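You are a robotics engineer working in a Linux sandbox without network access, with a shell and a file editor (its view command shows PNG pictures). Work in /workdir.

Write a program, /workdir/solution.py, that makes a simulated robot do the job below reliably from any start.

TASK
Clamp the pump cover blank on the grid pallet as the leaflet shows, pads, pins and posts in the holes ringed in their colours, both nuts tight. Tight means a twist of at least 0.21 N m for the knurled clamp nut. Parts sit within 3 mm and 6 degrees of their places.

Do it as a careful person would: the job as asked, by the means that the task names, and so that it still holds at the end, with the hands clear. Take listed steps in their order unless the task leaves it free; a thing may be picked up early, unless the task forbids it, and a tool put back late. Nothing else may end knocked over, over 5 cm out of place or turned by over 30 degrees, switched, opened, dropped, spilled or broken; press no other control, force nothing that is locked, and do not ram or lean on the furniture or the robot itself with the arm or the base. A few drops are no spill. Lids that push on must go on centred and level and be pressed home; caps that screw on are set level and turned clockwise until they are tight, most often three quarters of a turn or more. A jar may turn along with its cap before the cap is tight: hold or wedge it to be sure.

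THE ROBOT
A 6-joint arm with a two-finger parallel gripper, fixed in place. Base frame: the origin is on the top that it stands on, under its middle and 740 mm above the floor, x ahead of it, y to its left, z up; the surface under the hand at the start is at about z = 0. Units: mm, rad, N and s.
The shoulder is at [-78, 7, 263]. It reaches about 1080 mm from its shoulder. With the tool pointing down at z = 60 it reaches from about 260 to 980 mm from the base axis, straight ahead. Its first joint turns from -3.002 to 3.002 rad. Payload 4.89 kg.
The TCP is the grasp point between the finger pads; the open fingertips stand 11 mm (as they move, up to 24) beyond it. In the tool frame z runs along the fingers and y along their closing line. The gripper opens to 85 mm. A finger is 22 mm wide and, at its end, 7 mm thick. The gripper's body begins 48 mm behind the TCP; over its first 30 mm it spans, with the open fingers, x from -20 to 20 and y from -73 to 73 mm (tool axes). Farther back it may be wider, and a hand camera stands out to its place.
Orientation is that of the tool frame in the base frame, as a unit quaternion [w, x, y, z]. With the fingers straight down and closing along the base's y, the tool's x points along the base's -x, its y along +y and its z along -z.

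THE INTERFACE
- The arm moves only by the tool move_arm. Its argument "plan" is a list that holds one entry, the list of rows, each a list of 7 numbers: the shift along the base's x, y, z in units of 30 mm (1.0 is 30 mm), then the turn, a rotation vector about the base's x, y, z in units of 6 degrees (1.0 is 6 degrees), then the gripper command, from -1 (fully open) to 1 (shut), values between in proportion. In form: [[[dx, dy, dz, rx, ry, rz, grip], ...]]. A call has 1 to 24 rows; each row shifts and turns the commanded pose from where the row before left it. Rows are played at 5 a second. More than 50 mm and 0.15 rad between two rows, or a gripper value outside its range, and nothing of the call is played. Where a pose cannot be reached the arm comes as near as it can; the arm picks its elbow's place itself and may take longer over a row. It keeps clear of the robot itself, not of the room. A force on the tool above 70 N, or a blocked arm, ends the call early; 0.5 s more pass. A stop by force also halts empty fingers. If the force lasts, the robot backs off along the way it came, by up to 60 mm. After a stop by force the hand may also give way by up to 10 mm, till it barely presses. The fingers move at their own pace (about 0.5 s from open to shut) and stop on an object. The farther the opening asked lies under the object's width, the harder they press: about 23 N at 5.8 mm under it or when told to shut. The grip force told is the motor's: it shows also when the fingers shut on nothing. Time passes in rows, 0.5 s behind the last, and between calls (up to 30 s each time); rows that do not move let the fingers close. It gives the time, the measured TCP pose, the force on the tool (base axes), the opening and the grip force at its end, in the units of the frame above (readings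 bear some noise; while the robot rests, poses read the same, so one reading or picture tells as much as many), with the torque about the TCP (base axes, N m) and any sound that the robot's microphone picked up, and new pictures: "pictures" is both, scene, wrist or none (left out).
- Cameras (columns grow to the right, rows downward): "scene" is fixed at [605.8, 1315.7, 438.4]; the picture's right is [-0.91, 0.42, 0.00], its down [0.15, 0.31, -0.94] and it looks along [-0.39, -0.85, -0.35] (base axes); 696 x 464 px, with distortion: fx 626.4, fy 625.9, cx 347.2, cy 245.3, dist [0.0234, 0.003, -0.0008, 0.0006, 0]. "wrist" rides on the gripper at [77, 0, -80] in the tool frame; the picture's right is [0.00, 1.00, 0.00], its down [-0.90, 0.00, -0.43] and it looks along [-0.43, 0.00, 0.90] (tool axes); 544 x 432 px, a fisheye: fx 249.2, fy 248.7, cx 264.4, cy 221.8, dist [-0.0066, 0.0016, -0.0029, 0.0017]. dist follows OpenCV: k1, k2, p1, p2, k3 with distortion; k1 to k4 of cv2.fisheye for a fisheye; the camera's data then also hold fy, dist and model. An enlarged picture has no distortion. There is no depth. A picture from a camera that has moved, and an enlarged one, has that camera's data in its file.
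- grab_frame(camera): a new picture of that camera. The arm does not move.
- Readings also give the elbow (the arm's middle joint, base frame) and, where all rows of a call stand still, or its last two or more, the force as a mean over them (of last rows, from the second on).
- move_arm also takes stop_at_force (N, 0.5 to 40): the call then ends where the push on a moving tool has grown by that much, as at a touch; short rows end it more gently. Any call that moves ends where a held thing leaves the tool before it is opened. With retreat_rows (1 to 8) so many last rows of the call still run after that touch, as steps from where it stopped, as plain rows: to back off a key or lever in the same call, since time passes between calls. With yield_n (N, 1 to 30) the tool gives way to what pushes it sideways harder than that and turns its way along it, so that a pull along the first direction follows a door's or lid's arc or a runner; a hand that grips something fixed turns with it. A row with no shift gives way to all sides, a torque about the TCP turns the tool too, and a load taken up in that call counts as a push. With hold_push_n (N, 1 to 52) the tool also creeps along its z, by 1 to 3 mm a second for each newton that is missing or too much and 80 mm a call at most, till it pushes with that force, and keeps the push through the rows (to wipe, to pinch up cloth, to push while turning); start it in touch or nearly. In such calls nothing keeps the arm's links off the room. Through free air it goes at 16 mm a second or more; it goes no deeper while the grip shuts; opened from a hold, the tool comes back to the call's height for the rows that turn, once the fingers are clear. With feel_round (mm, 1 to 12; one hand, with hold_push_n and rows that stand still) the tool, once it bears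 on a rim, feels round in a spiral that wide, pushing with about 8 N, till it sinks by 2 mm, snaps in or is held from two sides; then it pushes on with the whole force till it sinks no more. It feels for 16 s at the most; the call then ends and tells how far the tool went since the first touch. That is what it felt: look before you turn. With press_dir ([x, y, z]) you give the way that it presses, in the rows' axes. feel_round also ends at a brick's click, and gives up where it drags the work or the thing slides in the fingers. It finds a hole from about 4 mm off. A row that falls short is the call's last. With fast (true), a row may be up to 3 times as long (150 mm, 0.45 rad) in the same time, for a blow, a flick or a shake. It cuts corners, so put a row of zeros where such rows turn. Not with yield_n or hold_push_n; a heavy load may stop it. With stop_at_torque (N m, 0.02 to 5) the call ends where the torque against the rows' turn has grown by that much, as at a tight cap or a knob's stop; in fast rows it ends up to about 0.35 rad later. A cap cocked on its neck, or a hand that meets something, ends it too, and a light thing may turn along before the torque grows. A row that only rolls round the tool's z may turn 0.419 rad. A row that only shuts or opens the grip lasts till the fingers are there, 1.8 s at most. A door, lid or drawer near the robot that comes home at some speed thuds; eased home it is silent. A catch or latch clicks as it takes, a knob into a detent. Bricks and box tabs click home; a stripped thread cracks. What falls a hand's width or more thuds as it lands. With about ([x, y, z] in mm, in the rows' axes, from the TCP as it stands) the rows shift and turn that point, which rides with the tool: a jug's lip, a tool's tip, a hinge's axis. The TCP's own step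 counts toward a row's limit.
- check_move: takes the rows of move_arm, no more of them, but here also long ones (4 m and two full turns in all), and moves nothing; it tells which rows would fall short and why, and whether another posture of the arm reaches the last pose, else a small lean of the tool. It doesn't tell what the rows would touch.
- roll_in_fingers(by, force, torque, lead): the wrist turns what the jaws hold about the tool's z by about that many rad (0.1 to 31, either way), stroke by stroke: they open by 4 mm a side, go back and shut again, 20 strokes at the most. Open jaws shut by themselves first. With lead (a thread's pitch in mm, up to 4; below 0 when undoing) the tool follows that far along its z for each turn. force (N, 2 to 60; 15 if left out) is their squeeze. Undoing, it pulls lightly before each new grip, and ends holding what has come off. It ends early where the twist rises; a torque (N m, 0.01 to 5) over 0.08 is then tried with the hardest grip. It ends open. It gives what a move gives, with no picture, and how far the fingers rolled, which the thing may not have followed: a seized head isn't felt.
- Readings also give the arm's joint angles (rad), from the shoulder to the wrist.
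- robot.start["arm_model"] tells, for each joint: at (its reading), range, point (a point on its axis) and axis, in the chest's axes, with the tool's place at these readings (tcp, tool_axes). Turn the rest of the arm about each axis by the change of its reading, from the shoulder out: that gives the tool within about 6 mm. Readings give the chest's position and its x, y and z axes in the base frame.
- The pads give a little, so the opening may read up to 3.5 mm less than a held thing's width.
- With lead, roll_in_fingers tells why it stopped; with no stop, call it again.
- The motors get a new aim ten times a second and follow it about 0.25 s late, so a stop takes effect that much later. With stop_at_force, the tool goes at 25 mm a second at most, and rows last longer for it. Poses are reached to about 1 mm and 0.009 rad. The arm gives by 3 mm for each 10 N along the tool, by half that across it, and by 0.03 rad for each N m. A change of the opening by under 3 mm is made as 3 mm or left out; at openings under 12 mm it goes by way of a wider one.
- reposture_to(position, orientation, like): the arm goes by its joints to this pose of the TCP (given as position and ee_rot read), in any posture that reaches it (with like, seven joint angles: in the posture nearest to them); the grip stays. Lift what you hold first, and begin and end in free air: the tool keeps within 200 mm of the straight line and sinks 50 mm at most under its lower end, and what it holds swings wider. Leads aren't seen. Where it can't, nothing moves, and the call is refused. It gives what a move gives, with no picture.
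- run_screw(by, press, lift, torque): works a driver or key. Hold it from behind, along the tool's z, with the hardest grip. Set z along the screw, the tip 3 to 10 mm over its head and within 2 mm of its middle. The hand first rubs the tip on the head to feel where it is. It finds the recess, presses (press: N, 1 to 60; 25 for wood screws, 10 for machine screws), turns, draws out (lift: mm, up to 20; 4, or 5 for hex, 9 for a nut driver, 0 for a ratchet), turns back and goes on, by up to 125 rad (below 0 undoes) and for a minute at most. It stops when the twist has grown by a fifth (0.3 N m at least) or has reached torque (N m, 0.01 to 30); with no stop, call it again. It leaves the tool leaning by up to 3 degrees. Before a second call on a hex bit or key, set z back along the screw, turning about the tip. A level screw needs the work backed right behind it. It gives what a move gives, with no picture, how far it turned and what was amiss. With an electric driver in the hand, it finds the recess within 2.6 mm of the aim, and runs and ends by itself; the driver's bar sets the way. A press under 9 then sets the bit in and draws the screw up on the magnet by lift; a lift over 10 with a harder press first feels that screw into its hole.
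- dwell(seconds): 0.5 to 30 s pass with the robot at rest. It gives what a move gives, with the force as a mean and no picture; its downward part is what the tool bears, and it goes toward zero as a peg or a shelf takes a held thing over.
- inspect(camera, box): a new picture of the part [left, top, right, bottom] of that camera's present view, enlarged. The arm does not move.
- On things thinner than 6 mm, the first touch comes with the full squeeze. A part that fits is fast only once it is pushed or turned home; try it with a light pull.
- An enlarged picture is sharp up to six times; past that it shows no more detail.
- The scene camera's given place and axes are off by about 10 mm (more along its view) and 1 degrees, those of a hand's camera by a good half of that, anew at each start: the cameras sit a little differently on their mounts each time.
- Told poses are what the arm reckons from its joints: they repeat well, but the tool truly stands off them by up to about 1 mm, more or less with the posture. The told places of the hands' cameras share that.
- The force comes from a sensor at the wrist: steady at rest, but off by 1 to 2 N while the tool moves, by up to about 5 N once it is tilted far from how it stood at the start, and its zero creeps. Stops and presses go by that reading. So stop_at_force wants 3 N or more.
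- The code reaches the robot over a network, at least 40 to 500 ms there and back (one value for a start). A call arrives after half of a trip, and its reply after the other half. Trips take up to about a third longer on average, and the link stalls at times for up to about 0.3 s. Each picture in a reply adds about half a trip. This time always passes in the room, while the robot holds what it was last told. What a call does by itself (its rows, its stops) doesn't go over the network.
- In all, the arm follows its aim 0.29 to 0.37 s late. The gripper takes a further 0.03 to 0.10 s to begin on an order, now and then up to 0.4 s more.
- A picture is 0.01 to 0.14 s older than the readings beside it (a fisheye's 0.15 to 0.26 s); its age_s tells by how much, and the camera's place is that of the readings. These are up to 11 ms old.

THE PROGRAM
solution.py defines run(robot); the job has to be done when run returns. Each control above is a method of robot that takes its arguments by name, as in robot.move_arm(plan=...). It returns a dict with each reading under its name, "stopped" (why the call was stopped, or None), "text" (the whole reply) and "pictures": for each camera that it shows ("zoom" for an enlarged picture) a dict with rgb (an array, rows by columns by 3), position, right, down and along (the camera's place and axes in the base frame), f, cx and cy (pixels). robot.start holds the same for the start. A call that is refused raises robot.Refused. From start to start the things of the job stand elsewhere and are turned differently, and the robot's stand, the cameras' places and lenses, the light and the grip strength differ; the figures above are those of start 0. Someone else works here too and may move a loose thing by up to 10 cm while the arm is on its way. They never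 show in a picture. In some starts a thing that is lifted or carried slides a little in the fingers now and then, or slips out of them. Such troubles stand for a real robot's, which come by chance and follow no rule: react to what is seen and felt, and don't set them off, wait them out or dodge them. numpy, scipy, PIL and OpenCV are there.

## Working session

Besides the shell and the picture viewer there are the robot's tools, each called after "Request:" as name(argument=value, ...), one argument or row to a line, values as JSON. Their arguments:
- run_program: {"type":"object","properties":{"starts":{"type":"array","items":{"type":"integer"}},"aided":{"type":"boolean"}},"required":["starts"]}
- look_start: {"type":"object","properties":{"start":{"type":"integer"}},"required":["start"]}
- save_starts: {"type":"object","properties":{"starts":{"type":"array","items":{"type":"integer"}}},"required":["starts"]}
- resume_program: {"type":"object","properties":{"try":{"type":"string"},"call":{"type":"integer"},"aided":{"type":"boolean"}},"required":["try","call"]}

Start 0 reads:
time: 0.0
position: [-47.7, 538.3, 328.6]
ee_rot: [0.0, 0.001, 1.0, 0.0]
contact_force: [0.0, 0.0, 0.0]
moment: [0.0, 0.0, 0.0]
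width: 85.2
grasp_force: 0.0
joint angles: [1.522, 0.134, 0.0, 1.73, 1.864, 1.571, 1.522]
elbow: [55.8, 57.0, 683.9]
chest position: [-0.0, -0.1, 263.1]
chest axes: [[1.0, -0.0002, 0.0], [0.0002, 1.0, 0.0], [0.0, 0.0, 1.0]]
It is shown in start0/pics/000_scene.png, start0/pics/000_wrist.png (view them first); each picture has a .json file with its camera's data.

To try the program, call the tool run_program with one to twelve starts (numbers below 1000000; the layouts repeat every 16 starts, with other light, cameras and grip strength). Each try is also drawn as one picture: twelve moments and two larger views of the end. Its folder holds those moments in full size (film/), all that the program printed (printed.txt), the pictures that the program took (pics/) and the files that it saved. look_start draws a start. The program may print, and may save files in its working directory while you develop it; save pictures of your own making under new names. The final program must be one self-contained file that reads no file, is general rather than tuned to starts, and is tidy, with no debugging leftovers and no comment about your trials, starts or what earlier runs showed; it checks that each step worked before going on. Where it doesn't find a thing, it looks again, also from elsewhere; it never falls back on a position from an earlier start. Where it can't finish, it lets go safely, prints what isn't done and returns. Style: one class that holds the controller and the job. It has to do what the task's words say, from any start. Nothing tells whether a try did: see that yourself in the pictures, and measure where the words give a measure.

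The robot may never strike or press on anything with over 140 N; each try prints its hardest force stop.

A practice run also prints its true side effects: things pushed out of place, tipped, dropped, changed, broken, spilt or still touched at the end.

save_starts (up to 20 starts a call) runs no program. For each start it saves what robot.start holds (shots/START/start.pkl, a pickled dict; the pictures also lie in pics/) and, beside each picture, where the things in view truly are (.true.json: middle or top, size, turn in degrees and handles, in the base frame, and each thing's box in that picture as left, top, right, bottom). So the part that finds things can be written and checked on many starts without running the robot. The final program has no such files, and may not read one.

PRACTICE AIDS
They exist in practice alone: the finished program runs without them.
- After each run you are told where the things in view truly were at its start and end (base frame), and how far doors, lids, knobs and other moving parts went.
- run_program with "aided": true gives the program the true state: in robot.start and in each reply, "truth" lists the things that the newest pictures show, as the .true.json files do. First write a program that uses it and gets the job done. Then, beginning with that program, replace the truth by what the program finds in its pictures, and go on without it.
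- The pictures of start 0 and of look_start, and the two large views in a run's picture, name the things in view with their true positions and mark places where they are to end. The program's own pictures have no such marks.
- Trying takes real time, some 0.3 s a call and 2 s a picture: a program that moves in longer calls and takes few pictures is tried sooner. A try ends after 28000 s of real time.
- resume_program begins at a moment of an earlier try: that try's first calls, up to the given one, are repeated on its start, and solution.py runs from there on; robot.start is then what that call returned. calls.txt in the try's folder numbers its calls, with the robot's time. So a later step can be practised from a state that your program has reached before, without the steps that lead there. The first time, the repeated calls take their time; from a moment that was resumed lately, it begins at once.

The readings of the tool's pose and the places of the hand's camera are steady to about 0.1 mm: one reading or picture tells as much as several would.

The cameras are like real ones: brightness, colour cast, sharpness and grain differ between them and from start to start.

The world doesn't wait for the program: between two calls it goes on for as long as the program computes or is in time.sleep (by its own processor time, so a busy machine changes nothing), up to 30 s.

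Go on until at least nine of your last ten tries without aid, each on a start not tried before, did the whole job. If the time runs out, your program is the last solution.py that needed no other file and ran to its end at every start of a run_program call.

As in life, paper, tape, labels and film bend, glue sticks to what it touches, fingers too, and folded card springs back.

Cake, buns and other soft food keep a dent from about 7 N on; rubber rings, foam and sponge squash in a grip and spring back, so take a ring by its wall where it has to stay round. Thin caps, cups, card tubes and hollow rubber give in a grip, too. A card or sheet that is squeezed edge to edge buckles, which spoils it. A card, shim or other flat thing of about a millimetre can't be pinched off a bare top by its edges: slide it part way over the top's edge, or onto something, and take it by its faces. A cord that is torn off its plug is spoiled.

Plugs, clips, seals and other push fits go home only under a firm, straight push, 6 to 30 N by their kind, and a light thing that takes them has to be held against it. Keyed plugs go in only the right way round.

```bash
cd /workdir; ls -laR . | head -50; cat start0/pics/*.json; nproc; python3 -c "import cv2, scipy, numpy; print(cv2.__version__, scipy.__version__, numpy.__version__)"
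```

```text
.:
total 16
drwxr-xr-x  4 agent agent 4096 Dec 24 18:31 .
drwxr-xr-x 22 root  root  4096 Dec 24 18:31 ..
drwxr-xr-x  2 agent agent 4096 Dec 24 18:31 pics
drwxr-xr-x  3 agent agent 4096 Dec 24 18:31 start0

./pics:
total 8
drwxr-xr-x 2 agent agent 4096 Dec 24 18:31 .
drwxr-xr-x 4 agent agent 4096 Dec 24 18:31 ..

./start0:
total 12
drwxr-xr-x 3 agent agent 4096 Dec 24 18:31 .
drwxr-xr-x 4 agent agent 4096 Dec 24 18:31 ..
drwxr-xr-x 2 agent agent 4096 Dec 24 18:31 pics

./start0/pics:
total 844
drwxr-xr-x 2 agent agent   4096 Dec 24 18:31 .
drwxr-xr-x 3 agent agent   4096 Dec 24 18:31 ..
-rw-r--r-- 1 agent agent    271 Jan  1  1970 000_scene.json
-rw-r--r-- 1 agent agent 472297 Jan  1  1970 000_scene.png
-rw-r--r-- 1 agent agent    269 Jan  1  1970 000_wrist.json
-rw-r--r-- 1 agent agent 369892 Jan  1  1970 000_wrist.png
{"position": [605.8, 1315.7, 438.4], "right": [-0.9072, 0.4207, 0.0], "down": [0.1458, 0.3144, -0.938], "along": [-0.3946, -0.851, -0.3466], "f": 626.4, "cx": 347.2, "cy": 245.3, "fy": 625.9, "dist": [0.0234, 0.003, -0.0008, 0.0006, 0], "model": "radial", "age_s": 0.089}{"position": [-125.0, 537.9, 409.1], "right": [0.0014, 1.0, 0.001], "down": [0.9027, -0.0017, 0.4305], "along": [0.4305, 0.0003, -0.9027], "f": 249.2, "cx": 264.4, "cy": 221.8, "fy": 248.7, "dist": [-0.0066, 0.0016, -0.0029, 0.0017], "model": "fisheye", "age_s": 0.218}2
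4.12.0 1.16.1 2.3.5
```

View /workdir/start0/pics/000_scene.png

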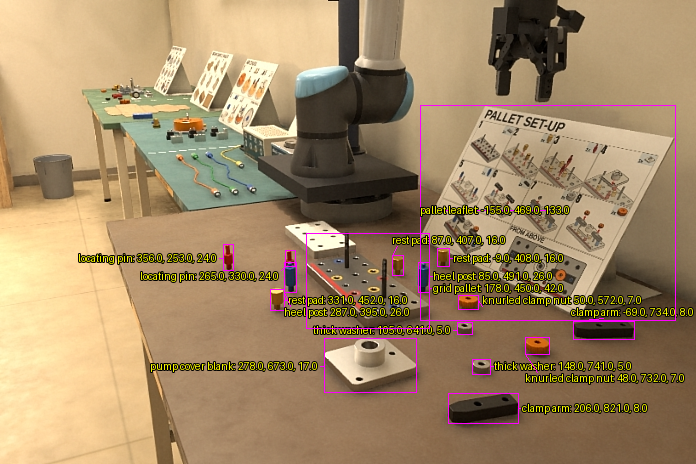

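View /workdir/start0/pics/000_wrist.png

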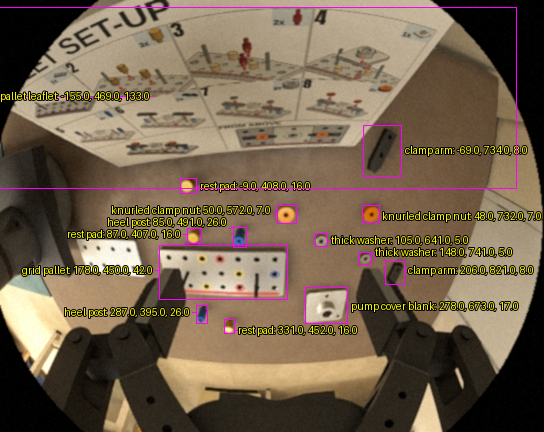

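Request:
save_starts(
  starts=[0,1,2,3,4,5,6,7,8,9,10,11,12,13,14,15],
)

```text
shots/0: start.pkl, pics/000_scene.true.json, pics/000_wrist.true.json
shots/1: start.pkl, pics/000_scene.true.json, pics/000_wrist.true.json
shots/2: start.pkl, pics/000_scene.true.json, pics/000_wrist.true.json
shots/3: start.pkl, pics/000_scene.true.json, pics/000_wrist.true.json
shots/4: start.pkl, pics/000_scene.true.json, pics/000_wrist.true.json
shots/5: start.pkl, pics/000_scene.true.json, pics/000_wrist.true.json
shots/6: start.pkl, pics/000_scene.true.json, pics/000_wrist.true.json
shots/7: start.pkl, pics/000_scene.true.json, pics/000_wrist.true.json
shots/8: start.pkl, pics/000_scene.true.json, pics/000_wrist.true.json
shots/9: start.pkl, pics/000_scene.true.json, pics/000_wrist.true.json
shots/10: start.pkl, pics/000_scene.true.json, pics/000_wrist.true.json
shots/11: start.pkl, pics/000_scene.true.json, pics/000_wrist.true.json
shots/12: start.pkl, pics/000_scene.true.json, pics/000_wrist.true.json
shots/13: start.pkl, pics/000_scene.true.json, pics/000_wrist.true.json
shots/14: start.pkl, pics/000_scene.true.json, pics/000_wrist.true.json
shots/15: start.pkl, pics/000_scene.true.json, pics/000_wrist.true.json
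```

```bash
cd /workdir; cat > solution.py <<'EOF'
import numpy as np
from PIL import Image
def run(robot):
    s = robot.start
    print({k:(v if k!='pictures' else {c:{a:b for a,b in p.items() if a!='rgb'} for c,p in v.items()}) for k,v in s.items()})
    for box in ([440,100,690,320],[460,110,570,190],[540,120,660,200],[440,160,550,240],[520,180,650,260],[480,220,610,310],[295,225,435,330],[315,325,425,400],[440,345,560,430],[210,235,310,315]):
        r = robot.inspect(camera='scene', box=box)
    print(r['text'])
    print({k:(v if k!='pictures' else {c:{a:b for a,b in p.items() if a!='rgb'} for c,p in v.items()}) for k,v in r.items()})
    for box in ([40,0,240,160],[180,0,420,160],[150,230,300,310]):
        r = robot.inspect(camera='wrist', box=box)
    print({k:(v if k!='pictures' else {c:{a:b for a,b in p.items() if a!='rgb'} for c,p in v.items()}) for k,v in r.items()})
EOF
```

```text
(no output)
```

Request:
run_program(
  starts=[0],
  aided=true,
)

```text
start 0: the program ran to its end; ended at 4 s after 13 calls; force stops 0; side effects: none; picture: runs/002_start0/film.png
truly, at the start (base frame, mm): rest pad middle [331.0, 452.0, 16.0], turned 111.0 degrees; rest pad middle [87.0, 407.0, 16.0], turned 93.0 degrees; rest pad middle [-9.0, 408.0, 16.0], turned -173.0 degrees; locating pin middle [356.0, 253.0, 24.0], turned -84.0 degrees; locating pin middle [265.0, 330.0, 24.0], turned 139.0 degrees; heel post middle [85.0, 491.0, 26.0], turned 0.0 degrees; heel post middle [287.0, 395.0, 26.0], turned 129.0 degrees; pump cover blank middle [278.0, 673.0, 17.0], turned 93.0 degrees; clamp arm middle [206.0, 821.0, 8.0], turned 170.0 degrees; thick washer middle [105.0, 641.0, 5.0], turned 89.0 degrees; clamp arm middle [-69.0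, 734.0, 8.0], turned 157.0 degrees; thick washer middle [148.0, 741.0, 5.0], turned 32.0 degrees; knurled clamp nut middle [48.0, 732.0, 7.0], turned -123.0 degrees; knurled clamp nut middle [50.0, 572.0, 7.0], turned 159.0 degrees; pallet leaflet middle [-155.0, 469.0, 133.0], turned 94.0 degrees; grid pallet middle [178.0, 450.0, 42.0], turned 90.0 degrees
truly, at the end (base frame, mm): rest pad middle [331.0, 452.0, 16.0], turned 111.0 degrees; rest pad middle [87.0, 407.0, 16.0], turned 93.0 degrees; rest pad middle [-9.0, 408.0, 16.0], turned -173.0 degrees; locating pin middle [356.0, 253.0, 24.0], turned -84.0 degrees; locating pin middle [265.0, 330.0, 24.0], turned 139.0 degrees; heel post middle [85.0, 491.0, 26.0], turned 0.0 degrees; heel post middle [287.0, 395.0, 26.0], turned 129.0 degrees; pump cover blank middle [278.0, 673.0, 17.0], turned 93.0 degrees; clamp arm middle [206.0, 821.0, 8.0], turned 170.0 degrees; thick washer middle [105.0, 641.0, 5.0], turned 89.0 degrees; clamp arm middle [-69.0, 734.0, 8.0], turned 157.0 degrees; thick washer middle [148.0, 741.0, 5.0], turned 32.0 degrees; knurled clamp nut middle [48.0, 732.0, 7.0], turned -123.0 degrees; knurled clamp nut middle [50.0, 572.0, 7.0], turned 159.0 degrees; pallet leaflet middle [-155.0, 469.0, 133.0], turned 94.0 degrees; grid pallet middle [178.0, 450.0, 42.0], turned 90.0 degrees
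has an f, cx and cy of its own': '', 'truth': [{'name': 'rest pad', 'centre': [331.0, 452.0, 16.0], 'size': [20.0, 20.0, 32.0], 'yaw': 111.0, 'tilt': 0, 'foot_top_z': [0.0, 32.0]}, {'name': 'rest pad', 'centre': [87.0, 407.0, 16.0], 'size': [20.0, 20.0, 32.0], 'yaw': 93.0, 'tilt': 0, 'foot_top_z': [0.0, 32.0]}, {'name': 'rest pad', 'centre': [-9.0, 408.0, 16.0], 'size': [20.0, 20.0, 32.0], 'yaw': -173.0, 'tilt': 0, 'foot_top_z': [0.0, 32.0]}, {'name': 'locating pin', 'centre': [356.0, 253.0, 24.0], 'size': [16.0, 16.0, 48.0], 'yaw': -84.0, 'tilt': 0, 'foot_top_z': [0.0, 48.0]}, {'name': 'locating pin', 'centre': [265.0, 330.0, 24.0], 'size': [16.0, 16.0, 48.0], 'yaw': 139.0, 'tilt': 0, 'foot_top_z': [0.0, 48.0]}, {'name': 'heel post', 'centre': [85.0, 491.0, 26.0], 'size': [18.0, 18.0, 52.0], 'yaw': 0.0, 'tilt': 0, 'foot_top_z': [0.0, 52.0]}, {'name': 'heel post', 'centre': [287.0, 395.0, 26.0], 'size': [18.0, 18.0, 52.0], 'yaw': 129.0, 'tilt': 0, 'foot_top_z': [0.0, 52.0]}, {'name': 'pump cover blank', 'centre': [278.0, 673.0, 17.0], 'size': [90.0, 96.0, 34.0], 'yaw': 93.0, 'tilt': 0, 'foot_top_z': [0.0, 34.0]}, {'name': 'clamp arm', 'centre': [206.0, 821.0, 8.0], 'size': [80.0, 22.0, 16.0], 'yaw': 170.0, 'tilt': 0, 'foot_top_z': [0.0, 16.0]}, {'name': 'thick washer', 'centre': [105.0, 641.0, 5.0], 'size': [21.0, 21.0, 10.0], 'yaw': 89.0, 'tilt': 0, 'foot_top_z': [0.0, 10.0]}, {'name': 'clamp arm', 'centre': [-69.0, 734.0, 8.0], 'size': [80.0, 22.0, 16.0], 'yaw': 157.0, 'tilt': 0, 'foot_top_z': [0.0, 16.0]}, {'name': 'thick washer', 'centre': [148.0, 741.0, 5.0], 'size': [21.0, 21.0, 10.0], 'yaw': 32.0, 'tilt': 0, 'foot_top_z': [0.0, 10.0]}, {'name': 'knurled clamp nut', 'centre': [48.0, 732.0, 7.0], 'size': [29.0, 29.0, 14.0], 'yaw': -123.0, 'tilt': 0, 'foot_top_z': [0.0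, 14.0]}, {'name': 'knurled clamp nut', 'centre': [50.0, 572.0, 7.0], 'size': [29.0, 29.0, 14.0], 'yaw': 159.0, 'tilt': 0, 'foot_top_z': [0.0, 14.0]}, {'name': 'pallet leaflet', 'centre': [-155.0, 469.0, 133.0], 'size': [420.0, 193.0, 265.0], 'yaw': 94.0, 'tilt': 0, 'foot_top_z': [0.0, 265.0]}, {'name': 'grid pallet', 'centre': [178.0, 450.0, 42.0], 'size': [250.0, 110.0, 84.0], 'yaw': 90.0, 'tilt': 0, 'foot_top_z': [0.0, 84.0]}], 'pictures': {'zoom': {'position': array([-125.1,  537.8,  409.2]), 'right': array([0.0012, 1.    , 0.0011]), 'down': array([ 0.9027, -0.0015,  0.4305]), 'along': array([ 4.305e-01,  5.000e-04, -9.027e-01]), 'f': 811.1, 'cx': 421.9, 'cy': 95.6, 'age_s': 0.195}}}
```

```bash
cd /workdir; ls -R runs; head -c 5000 runs/002_start0/printed.txt; cat runs/002_start0/calls.txt; cat shots/0/pics/000_scene.true.json
```

```text
runs:
002_start0

runs/002_start0:
calls.txt
film
film.png
pics
printed.txt
solution.py

runs/002_start0/film:
00_0s.png
01_0s.png
02_0s.png
03_0s.png
04_0s.png
05_0s.png
06_4s.png
07_4s.png
08_4s.png
09_4s.png
10_4s.png
11_4s.png

runs/002_start0/pics:
000_scene.json
000_scene.png
000_wrist.json
000_wrist.png
001_zoom.json
001_zoom.png
002_zoom.json
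002_zoom.png
003_zoom.json
003_zoom.png
004_zoom.json
004_zoom.png
005_zoom.json
005_zoom.png
006_zoom.json
006_zoom.png
007_zoom.json
007_zoom.png
008_zoom.json
008_zoom.png
009_zoom.json
009_zoom.png
010_zoom.json
010_zoom.png
011_zoom.json
011_zoom.png
012_zoom.json
012_zoom.png
013_zoom.json
013_zoom.png
{'stopped': None, 'text': 'time: 0.0\nposition: [-47.7, 538.3, 328.6]\nee_rot: [0.0, 0.001, 1.0, 0.0]\ncontact_force: [0.0, 0.0, 0.0]\nmoment: [0.0, 0.0, 0.0]\nwidth: 85.2\ngrasp_force: 0.0\njoint angles: [1.522, 0.134, 0.0, 1.73, 1.864, 1.571, 1.522]\nelbow: [55.8, 57.0, 683.9]\nchest position: [-0.0, -0.1, 263.1]\nchest axes: [[1.0, -0.0002, 0.0], [0.0002, 1.0, 0.0], [0.0, 0.0, 1.0]]', 'time': 0.0, 'position': [-47.7, 538.3, 328.6], 'ee_rot': [0.0, 0.001, 1.0, 0.0], 'contact_force': [0.0, 0.0, 0.0], 'moment': [0.0, 0.0, 0.0], 'width': 85.2, 'grasp_force': 0.0, 'joint angles': [1.522, 0.134, 0.0, 1.73, 1.864, 1.571, 1.522], 'elbow': [55.8, 57.0, 683.9], 'chest position': [-0.0, -0.1, 263.1], 'chest axes': [[1.0, -0.0002, 0.0], [0.0002, 1.0, 0.0], [0.0, 0.0, 1.0]], 'truth': [{'name': 'rest pad', 'centre': [331.0, 452.0, 16.0], 'size': [20.0, 20.0, 32.0], 'yaw': 111.0, 'tilt': 0, 'foot_top_z': [0.0, 32.0]}, {'name': 'rest pad', 'centre': [87.0, 407.0, 16.0], 'size': [20.0, 20.0, 32.0], 'yaw': 93.0, 'tilt': 0, 'foot_top_z': [0.0, 32.0]}, {'name': 'rest pad', 'centre': [-9.0, 408.0, 16.0], 'size': [20.0, 20.0, 32.0], 'yaw': -173.0, 'tilt': 0, 'foot_top_z': [0.0, 32.0]}, {'name': 'locating pin', 'centre': [356.0, 253.0, 24.0], 'size': [16.0, 16.0, 48.0], 'yaw': -84.0, 'tilt': 0, 'foot_top_z': [0.0, 48.0]}, {'name': 'locating pin', 'centre': [265.0, 330.0, 24.0], 'size': [16.0, 16.0, 48.0], 'yaw': 139.0, 'tilt': 0, 'foot_top_z': [0.0, 48.0]}, {'name': 'heel post', 'centre':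 [85.0, 491.0, 26.0], 'size': [18.0, 18.0, 52.0], 'yaw': 0.0, 'tilt': 0, 'foot_top_z': [0.0, 52.0]}, {'name': 'heel post', 'centre': [287.0, 395.0, 26.0], 'size': [18.0, 18.0, 52.0], 'yaw': 129.0, 'tilt': 0, 'foot_top_z': [0.0, 52.0]}, {'name': 'pump cover blank', 'centre': [278.0, 673.0, 17.0], 'size': [90.0, 96.0, 34.0], 'yaw': 93.0, 'tilt': 0, 'foot_top_z': [0.0, 34.0]}, {'name': 'clamp arm', 'centre': [206.0, 821.0, 8.0], 'size': [80.0, 22.0, 16.0], 'yaw': 170.0, 'tilt': 0, 'foot_top_z': [0.0, 16.0]}, {'name': 'thick washer', 'centre': [105.0, 641.0, 5.0], 'size': [21.0, 21.0, 10.0], 'yaw': 89.0, 'tilt': 0, 'foot_top_z': [0.0, 10.0]}, {'name': 'clamp arm', 'centre': [-69.0, 734.0, 8.0], 'size': [80.0, 22.0, 16.0], 'yaw': 157.0, 'tilt': 0, 'foot_top_z': [0.0, 16.0]}, {'name': 'thick washer', 'centre': [148.0, 741.0, 5.0], 'size': [21.0, 21.0, 10.0], 'yaw': 32.0, 'tilt': 0, 'foot_top_z': [0.0, 10.0]}, {'name': 'knurled clamp nut', 'centre': [48.0, 732.0, 7.0], 'size': [29.0, 29.0, 14.0], 'yaw': -123.0, 'tilt': 0, 'foot_top_z': [0.0, 14.0]}, {'name': 'knurled clamp nut', 'centre': [50.0, 572.0, 7.0], 'size': [29.0, 29.0, 14.0], 'yaw': 159.0, 'tilt': 0, 'foot_top_z': [0.0, 14.0]}, {'name': 'pallet leaflet', 'centre': [-155.0, 469.0, 133.0], 'size': [420.0, 193.0, 265.0], 'yaw': 94.0, 'tilt': 0, 'foot_top_z': [0.0, 265.0]}, {'name': 'grid pallet', 'centre': [178.0, 450.0, 42.0], 'size': [250.0, 110.0, 84.0], 'yaw': 90.0, 'tilt': 0, 'foot_top_z': [0.0, 84.0]}], 'pictures': {'scene': {'position': array([ 605.8, 1315.7,  438.4]), 'right': array([-0.9072,  0.4207,  0.    ]), 'down': array([ 0.1458,  0.3144, -0.938 ]), 'along': array([-0.3946, -0.851 , -0.3466]), 'f': 626.4, 'cx': 347.2, 'cy': 245.3, 'fy': 625.9, 'dist': array([ 0.0234,  0.003 , -0.0008,  0.0006,  0.    ]), 'model':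 'radial', 'age_s': 0.089}, 'wrist': {'position': array([-125. ,  537.9,  409.1]), 'right': array([0.0014, 1.    , 0.001 ]), 'down': array([ 0.9027, -0.0017,  0.4305]), 'along': array([ 4.305e-01,  3.000e-04, -9.027e-01]), 'f': 249.2, 'cx': 264.4, 'cy': 221.8, 'fy': 248.7, 'dist': array([-0.0066,  0.0016, -0.0029,  0.0017]), 'model': 'fisheye', 'age_s': 0.218}}, 'arm_model': {'at': [1.52193, 0.13491, 0.0, 1.72962, 1.86419, 1.57115, 1.5228], 'range': [[-2.96706, 2.96706], [-1.65806, 1.95477], [0.0, 0.0], [0.03491, 2.86234], [-1.15192, 4.76475], [-2.96706, 2.96706], [-3.05433, 3.05433]], 'point': [[60.0, 0.0, 0.0], [-77.8, 6.7, 0.0], [-77.8, 6.7, 0.0], [55.8, 57.4, 421.2], [74.1, 432.2, 307.7], [-52.7, 438.4, 307.7], [-47.8, 538.3, 207.7]], 'axis': [[0.0, 0.0, 1.0], [-0.9988, 0.0488, 0.0], [0.0, 0.0, 0.0], [-0.9988, 0.0488, 0.0], [0.9988, -0.0488, 0.0], [-0.0488, -0.9988, 0.0002], [0.0003, -0.0003, -1.0]], 'slides': [False, False, False, False, False, False, False], 'tcp': [-47.8, 538.2, 65.6], 'tool_axes': [[-1.0, 0.0008, -0.0003], [0.0008, 1.0, -0.0003], [0.0003, -0.0003, -1.0]]}}
5.75 times; it has an f, cx and cy of its own
{'stopped': None, 'text': '5.75 times; it has an f, cx and cy of its own', '5.75 times; it has an f, cx and cy of its own': '', 'truth': [{'name': 'rest pad', 'centre': [331.0, 452.0, 16.0], 'size': [20.0, 20.0, 32.0], 'yaw': 111.0, 'tilt': 0, 'foot_top_z': [0.0, 32.0]}, {'name': 'rest pad', 'centre': [87.0, 407.0, 16.0], 'size': [20.0, 20.0, 32.0], 'yaw': 93.0, 'tilt': 0, 'foot_top_z': [0.0, 32.0]}, {'name': 'rest pad', 'centre': [-9.0, 408.0, 16.0], 'size': [20.0, 20.0, 32.0], 'yaw': -173.0, 'tilt': 0, 'foot_top_z': [0.0, 32.0]}, {'name': 'locating1 0.1 s inspect
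2 0.5 s inspect
3 0.8 s inspect
4 1.2 s inspect
5 1.5 s inspect
6 1.9 s inspect
7 2.2 s inspect
8 2.5 s inspect
9 2.9 s inspect
10 3.2 s inspect
11 3.5 s inspect
12 3.9 s inspect
13 4.2 s inspect
{"time_s": 0.0, "things": [{"name": "rest pad", "centre": [331.0, 452.0, 16.0], "size": [20.0, 20.0, 32.0], "yaw": 111.0, "tilt": 0, "foot_top_z": [0.0, 32.0], "box": [270, 289, 284, 310]}, {"name": "rest pad", "centre": [87.0, 407.0, 16.0], "size": [20.0, 20.0, 32.0], "yaw": 93.0, "tilt": 0, "foot_top_z": [0.0, 32.0], "box": [392, 255, 403, 275]}, {"name": "rest pad", "centre": [-9.0, 408.0, 16.0], "size": [20.0, 20.0, 32.0], "yaw": -173.0, "tilt": 0, "foot_top_z": [0.0, 32.0], "box": [437, 248, 449, 266]}, {"name": "locating pin", "centre": [356.0, 253.0, 24.0], "size": [16.0, 16.0, 48.0], "yaw": -84.0, "tilt": 0, "foot_top_z": [0.0, 48.0], "box": [223, 244, 233, 270]}, {"name": "locating pin", "centre": [265.0, 330.0, 24.0], "size": [16.0, 16.0, 48.0], "yaw": 139.0, "tilt": 0, "foot_top_z": [0.0, 48.0], "box": [285, 250, 295, 266]}, {"name": "heel post", "centre": [85.0, 491.0, 26.0], "size": [18.0, 18.0, 52.0], "yaw": 0.0, "tilt": 0, "foot_top_z": [0.0, 52.0], "box": [418, 262, 429, 292]}, {"name": "heel post", "centre": [287.0, 395.0, 26.0], "size": [18.0, 18.0, 52.0], "yaw": 129.0, "tilt": 0, "foot_top_z": [0.0, 52.0], "box": [284, 262, 296, 292]}, {"name": "pump cover blank", "centre": [278.0, 673.0, 17.0], "size": [90.0, 96.0, 34.0], "yaw": 93.0, "tilt": 0, "foot_top_z": [0.0, 34.0], "box": [324, 338, 416, 392]}, {"name": "clamp arm", "centre": [206.0, 821.0, 8.0], "size": [80.0, 22.0, 16.0], "yaw": 170.0, "tilt": 0, "foot_top_z": [0.0, 16.0], "box": [448, 393, 518, 423]}, {"name": "thick washer", "centre": [105.0, 641.0, 5.0], "size": [21.0, 21.0, 10.0], "yaw": 89.0, "tilt":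 0, "foot_top_z": [0.0, 10.0], "box": [457, 322, 472, 334]}, {"name": "clamp arm", "centre": [-69.0, 734.0, 8.0], "size": [80.0, 22.0, 16.0], "yaw": 157.0, "tilt": 0, "foot_top_z": [0.0, 16.0], "box": [573, 321, 634, 339]}, {"name": "thick washer", "centre": [148.0, 741.0, 5.0], "size": [21.0, 21.0, 10.0], "yaw": 32.0, "tilt": 0, "foot_top_z": [0.0, 10.0], "box": [472, 359, 490, 374]}, {"name": "knurled clamp nut", "centre": [48.0, 732.0, 7.0], "size": [29.0, 29.0, 14.0], "yaw": -123.0, "tilt": 0, "foot_top_z": [0.0, 14.0], "box": [525, 337, 549, 354]}, {"name": "knurled clamp nut", "centre": [50.0, 572.0, 7.0], "size": [29.0, 29.0, 14.0], "yaw": 159.0, "tilt": 0, "foot_top_z": [0.0, 14.0], "box": [458, 295, 478, 309]}, {"name": "pallet leaflet", "centre": [-155.0, 469.0, 133.0], "size": [420.0, 193.0, 265.0], "yaw": 94.0, "tilt": 0, "foot_top_z": [0.0, 265.0], "box": [420, 105, 675, 320]}, {"name": "grid pallet", "centre": [178.0, 450.0, 42.0], "size": [250.0, 110.0, 84.0], "yaw": 90.0, "tilt": 0, "foot_top_z": [0.0, 84.0], "box": [306, 233, 429, 328]}]}
```

View /workdir/runs/002_start0/pics/001_zoom.png

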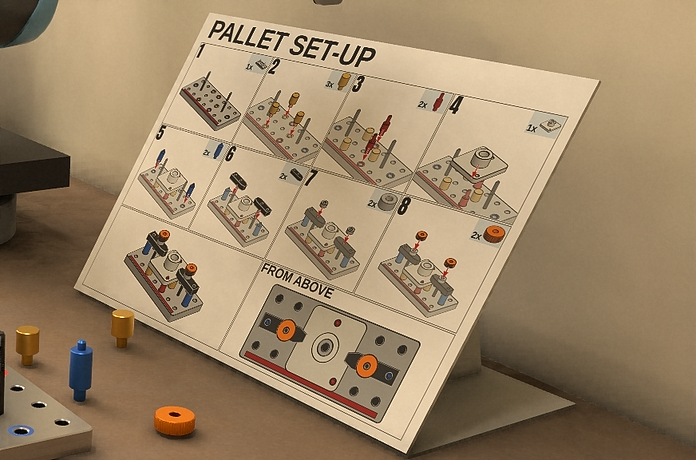

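View /workdir/runs/002_start0/pics/006_zoom.png

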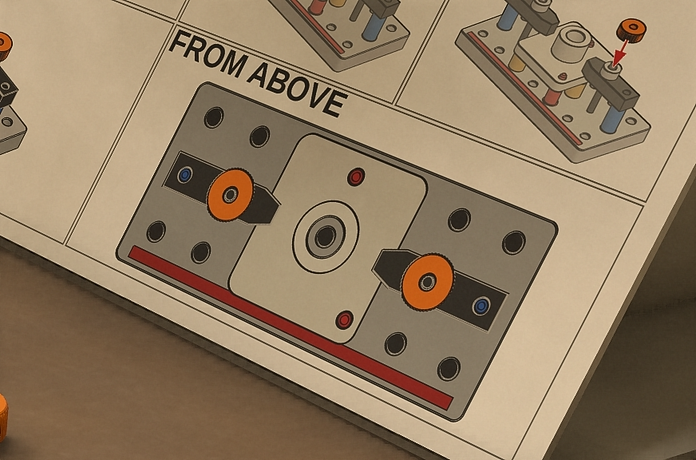

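View /workdir/runs/002_start0/pics/007_zoom.png

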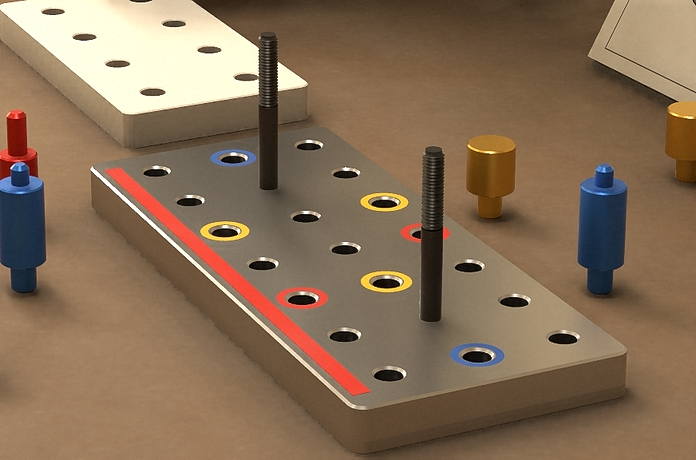

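View /workdir/runs/002_start0/pics/012_zoom.png

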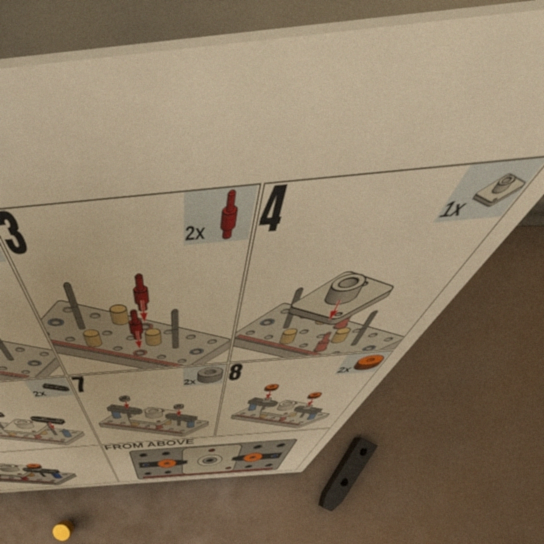

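View /workdir/runs/002_start0/pics/002_zoom.png

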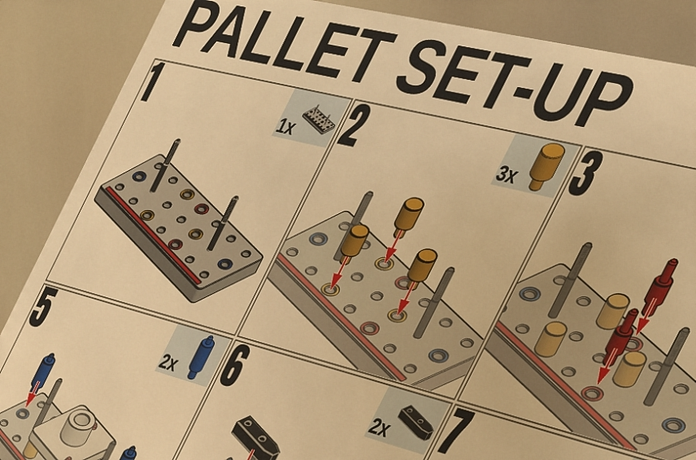

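View /workdir/runs/002_start0/pics/004_zoom.png

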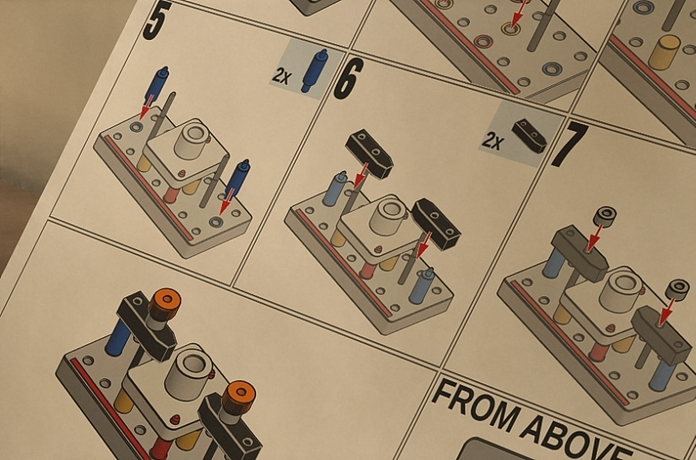

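View /workdir/runs/002_start0/pics/008_zoom.png

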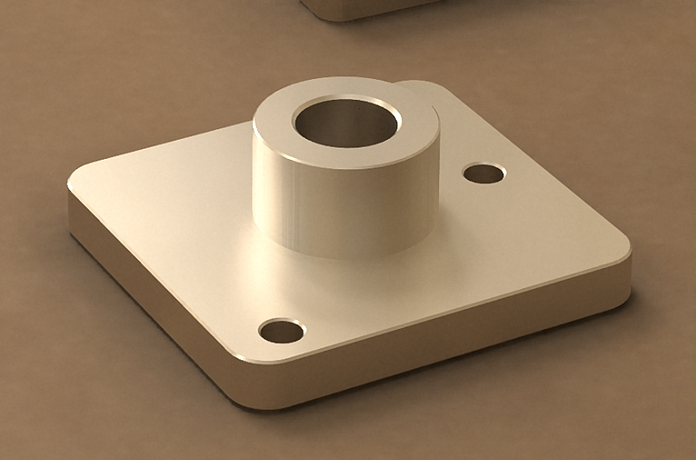

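View /workdir/runs/002_start0/pics/009_zoom.png

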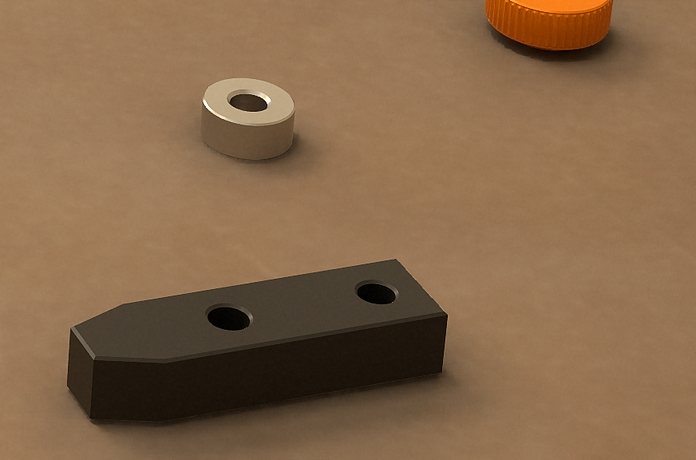

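View /workdir/runs/002_start0/pics/010_zoom.png

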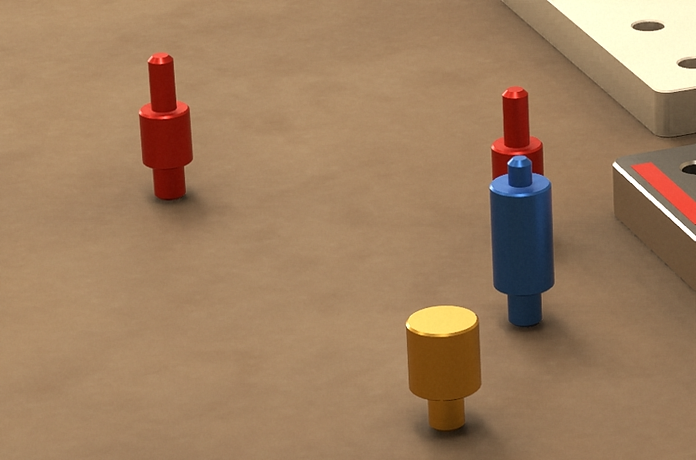

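```bash
cd /workdir; python3 -c "
import cv2, numpy as np, json, pickle
for c in ['scene','wrist']:
  for k in range(2):
    ims=[cv2.imread(f'shots/{i}/pics/000_{c}.png') for i in range(8*k,8*k+8)]
    ims=[cv2.resize(i,None,fx=0.75,fy=0.75,interpolation=cv2.INTER_AREA) for i in ims]+[None]
    ims[-1]=np.zeros_like(ims[0])
    cv2.imwrite(f'm_{c}{k}.png',np.vstack([np.hstack(ims[3*r:3*r+3]) for r in range(3)]))
for i in range(16):
    s=pickle.load(open(f'shots/{i}/start.pkl','rb'))
    print(i,s['position'],s['ee_rot'],s['joint angles'],s['pictures']['scene']['position'],s['pictures']['scene']['f'],s['pictures']['wrist']['f'], s['arm_model']['point'][0], s['chest position'])
    t=json.load(open(f'shots/{i}/pics/000_scene.true.json'))['things']
    print('    ',[(x['name'].split()[-1],[int(v) for v in x['centre'][:2]],x['yaw'] if x['name'].split()[-1] in ('pallet','leaflet','blank','arm') else '') for x in t])
"
```

```text
0 [-47.7, 538.3, 328.6] [0.0, 0.001, 1.0, 0.0] [1.522, 0.134, 0.0, 1.73, 1.864, 1.571, 1.522] [ 605.8 1315.7  438.4] 626.4 249.2 [60.0, 0.0, 0.0] [-0.0, -0.1, 263.1]
     [('pad', [331, 452], ''), ('pad', [87, 407], ''), ('pad', [-9, 408], ''), ('pin', [356, 253], ''), ('pin', [265, 330], ''), ('post', [85, 491], ''), ('post', [287, 395], ''), ('blank', [278, 673], 93.0), ('arm', [206, 821], 170.0), ('washer', [105, 641], ''), ('arm', [-69, 734], 157.0), ('washer', [148, 741], ''), ('nut', [48, 732], ''), ('nut', [50, 572], ''), ('leaflet', [-155, 469], 94.0), ('pallet', [178, 450], 90.0)]
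1 [332.4, -352.7, 344.8] [0.0, 0.0, 1.0, 0.0] [-1.218, -0.129, 0.0, 1.951, 1.824, 1.571, -1.22] [1166.3  322.9  324.7] 645.6 249.2 [60.0, 0.0, 0.0] [-0.1, 0.0, 263.0]
     [('pad', [517, -271], ''), ('pad', [569, -23], ''), ('pad', [719, -331], ''), ('pin', [652, -276], ''), ('pin', [610, -282], ''), ('post', [612, -72], ''), ('post', [479, -20], ''), ('blank', [197, -204], -177.0), ('arm', [139, -421], 179.0), ('washer', [252, -338], ''), ('arm', [74, -269], 2.0), ('washer', [274, -280], ''), ('nut', [441, -323], ''), ('nut', [347, -25], ''), ('leaflet', [481, -496], 177.0), ('pallet', [450, -172], 180.0)]
2 [209.6, -524.4, 305.5] [0.0, 0.0, 1.0, 0.0] [-1.541, 0.145, 0.0, 1.782, 1.925, 1.571, -1.541] [1150.2  380.4  504.1] 645.6 249.2 [60.0, 0.0, 0.0] [-0.0, 0.0, 263.2]
     [('pad', [460, -61], ''), ('pad', [725, -31], ''), ('pad', [654, -299], ''), ('pin', [514, -268], ''), ('pin', [598, -258], ''), ('post', [757, -273], ''), ('post', [806, -72], ''), ('blank', [270, -90], -145.0), ('arm', [304, -316], -159.0), ('washer', [147, -437], ''), ('arm', [166, -122], -85.0), ('washer', [294, -231], ''), ('nut', [552, -316], ''), ('nut', [195, -271], ''), ('leaflet', [543, -476], 178.0)]
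3 [615.2, 40.7, 261.0] [-0.003, 0.001, 1.0, -0.003] [-0.168, 0.216, 0.0, 1.817, 2.026, 1.578, -0.164] [1296.   310.7  411.6] 645.6 249.2 [60.0, 0.0, 0.0] [0.0, -0.2, 263.1]
     [('pad', [720, -79], ''), ('pad', [608, -340], ''), ('pad', [766, -128], ''), ('pin', [562, -320], ''), ('pin', [828, -148], ''), ('post', [907, -245], ''), ('post', [658, -354], ''), ('blank', [235, -236], -155.0), ('arm', [168, -485], -129.0), ('washer', [522, -359], ''), ('arm', [108, -244], -54.0), ('washer', [431, -126], ''), ('nut', [329, -255], ''), ('nut', [377, -91], ''), ('pallet', [500, -222], 180.0), ('holder', [760, -250], '')]
4 [596.2, -9.4, 256.1] [0.001, 0.001, 1.0, 0.0] [-0.271, 0.171, 0.0, 1.887, 2.061, 1.571, -0.269] [1040.2 1228.6  680.1] 645.6 249.2 [60.0, 0.0, 0.0] [-0.2, -0.1, 263.0]
     [('pad', [647, 240], ''), ('pad', [625, 156], ''), ('pad', [755, 503], ''), ('pin', [610, 528], ''), ('pin', [788, 292], ''), ('post', [673, 195], ''), ('post', [681, 265], ''), ('blank', [197, 128], -115.0), ('arm', [326, -23], 77.0), ('washer', [370, 299], ''), ('arm', [174, -141], -127.0), ('washer', [589, 123], ''), ('nut', [289, -169], ''), ('nut', [396, -74], ''), ('leaflet', [661, -41], -141.0), ('pallet', [440, 196], -135.0)]
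5 [264.7, -435.7, 292.6] [0.001, 0.0, 1.0, 0.0] [-1.414, 0.003, 0.0, 1.969, 1.972, 1.569, -1.414] [ -119.9 -1344.2   408.6] 612.3 249.2 [60.0, 0.0, 0.0] [-0.0, -0.0, 262.9]
     [('pad', [294, -391], ''), ('pad', [353, -392], ''), ('pad', [298, -251], ''), ('pin', [316, -175], ''), ('pin', [58, -480], ''), ('post', [36, -524], ''), ('post', [301, -136], ''), ('blank', [176, -710], -111.0), ('arm', [87, -808], 4.0), ('washer', [164, -893], ''), ('arm', [327, -778], 73.0), ('washer', [292, -515], ''), ('nut', [343, -590], ''), ('nut', [383, -839], ''), ('pallet', [172, -500], -90.0), ('leaflet', [500, -456], -87.0)]
6 [344.5, -397.8, 301.5] [0.0, 0.0, 1.0, 0.0] [-1.227, 0.014, 0.0, 1.934, 1.948, 1.571, -1.227] [1614.6  379.3  481.9] 645.6 249.2 [60.0, 0.0, 0.0] [-0.0, -0.1, 263.0]
     [('pad', [604, -211], ''), ('pad', [723, -363], ''), ('pad', [740, 32], ''), ('pin', [764, -278], ''), ('pin', [863, -75], ''), ('post', [717, -265], ''), ('post', [561, -275], ''), ('blank', [234, -136], 153.0), ('arm', [382, -257], -39.0), ('washer', [418, -30], ''), ('arm', [93, -290], 11.0), ('washer', [315, -255], ''), ('nut', [524, -222], ''), ('nut', [459, -257], ''), ('leaflet', [443, -418], 177.0), ('pallet', [500, -122], 180.0)]
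7 [559.7, 4.5, 330.7] [0.0, 0.0, 1.0, 0.0] [-0.262, 0.016, 0.0, 1.854, 1.869, 1.571, -0.262] [1195.1  166.3  440.4] 624.0 249.2 [60.0, 0.0, 0.0] [0.0, 0.1, 263.0]
     [('pad', [737, -157], ''), ('pad', [600, -361], ''), ('pad', [693, -135], ''), ('pin', [486, -323], ''), ('pin', [587, -310], ''), ('post', [795, -163], ''), ('post', [645, -179], ''), ('blank', [210, -141], 164.0), ('arm', [76, -262], -65.0), ('washer', [464, -365], ''), ('arm', [146, -458], 102.0), ('washer', [307, -338], ''), ('nut', [256, -247], ''), ('nut', [195, -350], ''), ('pallet', [450, -222], 180.0), ('holder', [710, -250], '')]
8 [599.1, 0.5, 242.6] [0.0, 0.001, 1.0, 0.0] [-0.25, 0.195, 0.0, 1.897, 2.093, 1.571, -0.25] [668.1 876.6 506. ] 645.6 249.2 [60.0, 0.0, 0.0] [-0.2, 0.1, 263.1]
     [('pad', [404, 337], ''), ('pad', [565, 332], ''), ('pad', [440, -11], ''), ('pin', [668, 175], ''), ('pin', [330, 259], ''), ('post', [615, 151], ''), ('post', [549, 8], ''), ('blank', [247, -44], -150.0), ('arm', [415, -80], -49.0), ('washer', [380, -129], ''), ('arm', [196, -173], -14.0), ('washer', [334, -245], ''), ('nut', [279, 178], ''), ('nut', [327, -185], ''), ('leaflet', [646, -80], -135.0), ('pallet', [440, 126], -135.0)]
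9 [460.2, -371.0, 309.5] [0.0, 0.0, 1.0, 0.0] [-0.997, 0.141, 0.0, 1.773, 1.915, 1.571, -0.997] [449.9 927.4 354.9] 645.6 249.2 [60.0, 0.0, 0.0] [0.1, 0.0, 263.0]
     [('pad', [786, 248], ''), ('pad', [579, 64], ''), ('pad', [481, 28], ''), ('pin', [528, 74], ''), ('pin', [651, 89], ''), ('post', [403, 293], ''), ('post', [707, 316], ''), ('blank', [251, -115], -136.0), ('arm', [374, -267], -169.0), ('washer', [366, -125], ''), ('arm', [171, -240], -45.0), ('washer', [559, -2], ''), ('nut', [239, -239], ''), ('nut', [389, -82], ''), ('leaflet', [624, -133], -135.0)]
10 [551.5, -172.1, 325.1] [0.0, 0.0, 1.0, 0.0] [-0.597, 0.072, 0.0, 1.81, 1.881, 1.571, -0.597] [1211.3  411.2  485.7] 645.6 249.2 [60.0, 0.0, 0.0] [-0.1, -0.0, 262.9]
     [('pad', [856, -55], ''), ('pad', [553, -305], ''), ('pad', [594, -331], ''), ('pin', [610, -274], ''), ('pin', [635, -310], ''), ('post', [771, -13], ''), ('post', [542, -259], ''), ('blank', [279, -96], 167.0), ('arm', [168, -70], -98.0), ('washer', [424, -290], ''), ('arm', [201, -427], -131.0), ('washer', [483, -62], ''), ('nut', [478, -286], ''), ('nut', [265, -232], ''), ('pallet', [500, -172], 180.0), ('holder', [760, -200], '')]
11 [495.6, -246.8, 295.0] [0.0, 0.0, 1.0, 0.0] [-0.787, 0.049, 0.0, 1.916, 1.965, 1.571, -0.785] [1185.6  296.5  472.7] 645.6 249.2 [60.0, 0.0, 0.0] [-0.1, -0.1, 263.0]
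     [('pad', [886, -241], ''), ('pad', [578, 13], ''), ('pad', [729, -397], ''), ('pin', [781, -333], ''), ('pin', [636, -265], ''), ('post', [691, -37], ''), ('post', [286, -226], ''), ('blank', [232, -124], -139.0), ('arm', [212, -280], 88.0), ('washer', [589, -292], ''), ('arm', [81, -263], -87.0), ('washer', [449, -281], ''), ('nut', [198, -422], ''), ('nut', [133, -269], ''), ('pallet', [500, -172], 180.0), ('leaflet', [473, -479], 178.0)]
12 [602.0, -3.8, 247.5] [-0.001, -0.001, 1.0, -0.001] [-0.257, 0.195, 0.0, 1.881, 2.075, 1.573, -0.257] [1165.8  121.9  503.9] 645.6 249.2 [60.0, 0.0, 0.0] [-0.0, -0.2, 263.0]
     [('pad', [486, -101], ''), ('pad', [532, -309], ''), ('pad', [710, -367], ''), ('pin', [568, -380], ''), ('pin', [613, -118], ''), ('post', [549, -228], ''), ('post', [665, -384], ''), ('blank', [195, -220], -169.0), ('arm', [101, -401], 178.0), ('washer', [321, -354], ''), ('arm', [75, -239], 167.0), ('washer', [470, -354], ''), ('nut', [228, -380], ''), ('nut', [390, -324], ''), ('holder', [660, -250], ''), ('pallet', [400, -222], 180.0)]
13 [248.5, -395.3, 284.4] [0.0, 0.0, 1.0, 0.0] [-1.436, -0.098, 0.0, 2.087, 1.99, 1.571, -1.436] [1207.9  325.7  328.6] 645.6 249.2 [60.0, 0.0, 0.0] [0.2, -0.0, 263.1]
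     [('pad', [584, -69], ''), ('pad', [832, -269], ''), ('pad', [661, -352], ''), ('pin', [454, -126], ''), ('pin', [403, -387], ''), ('post', [576, -359], ''), ('post', [754, -334], ''), ('blank', [196, -178], -147.0), ('arm', [83, -263], -124.0), ('washer', [373, -338], ''), ('arm', [-52, -277], -177.0), ('washer', [220, -427], ''), ('nut', [492, -390], ''), ('nut', [203, -293], ''), ('leaflet', [467, -528], -179.0), ('pallet', [400, -222], 180.0)]
14 [514.3, -126.0, 309.6] [0.0, -0.002, 1.0, 0.001] [-0.56, -0.037, 0.0, 1.962, 1.925, 1.569, -0.562] [1288.5  -65.8  494.4] 574.0 249.2 [60.0, 0.0, 0.0] [0.1, 0.2, 263.0]
     [('pad', [465, -72], ''), ('pad', [477, -132], ''), ('pad', [832, -176], ''), ('pin', [752, -105], ''), ('pin', [568, -397], ''), ('post', [594, -303], ''), ('post', [602, -123], ''), ('blank', [219, -192], 178.0), ('arm', [236, -298], -89.0), ('washer', [389, -356], ''), ('arm', [7, -280], 137.0), ('washer', [537, -344], ''), ('nut', [130, -346], ''), ('nut', [224, -422], ''), ('pallet', [450, -222], 180.0), ('holder', [710, -250], '')]
15 [501.7, 113.2, 263.3] [0.0, 0.0, 1.0, 0.0] [-0.047, -0.026, 0.0, 2.082, 2.056, 1.571, -0.047] [ 248.3 1212.3  337.1] 645.6 249.2 [60.0, 0.0, 0.0] [0.1, -0.1, 263.0]
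     [('pad', [569, 208], ''), ('pad', [503, 173], ''), ('pad', [358, 447], ''), ('pin', [484, 506], ''), ('pin', [438, 439], ''), ('post', [548, 605], ''), ('post', [411, 367], ''), ('blank', [194, 115], -129.0), ('arm', [373, 25], 89.0), ('washer', [634, 243], ''), ('arm', [282, -32], 116.0), ('washer', [442, 80], ''), ('nut', [264, -196], ''), ('nut', [257, 237], ''), ('leaflet', [612, -7], -128.0), ('pallet', [404, 232], -135.0)]
```

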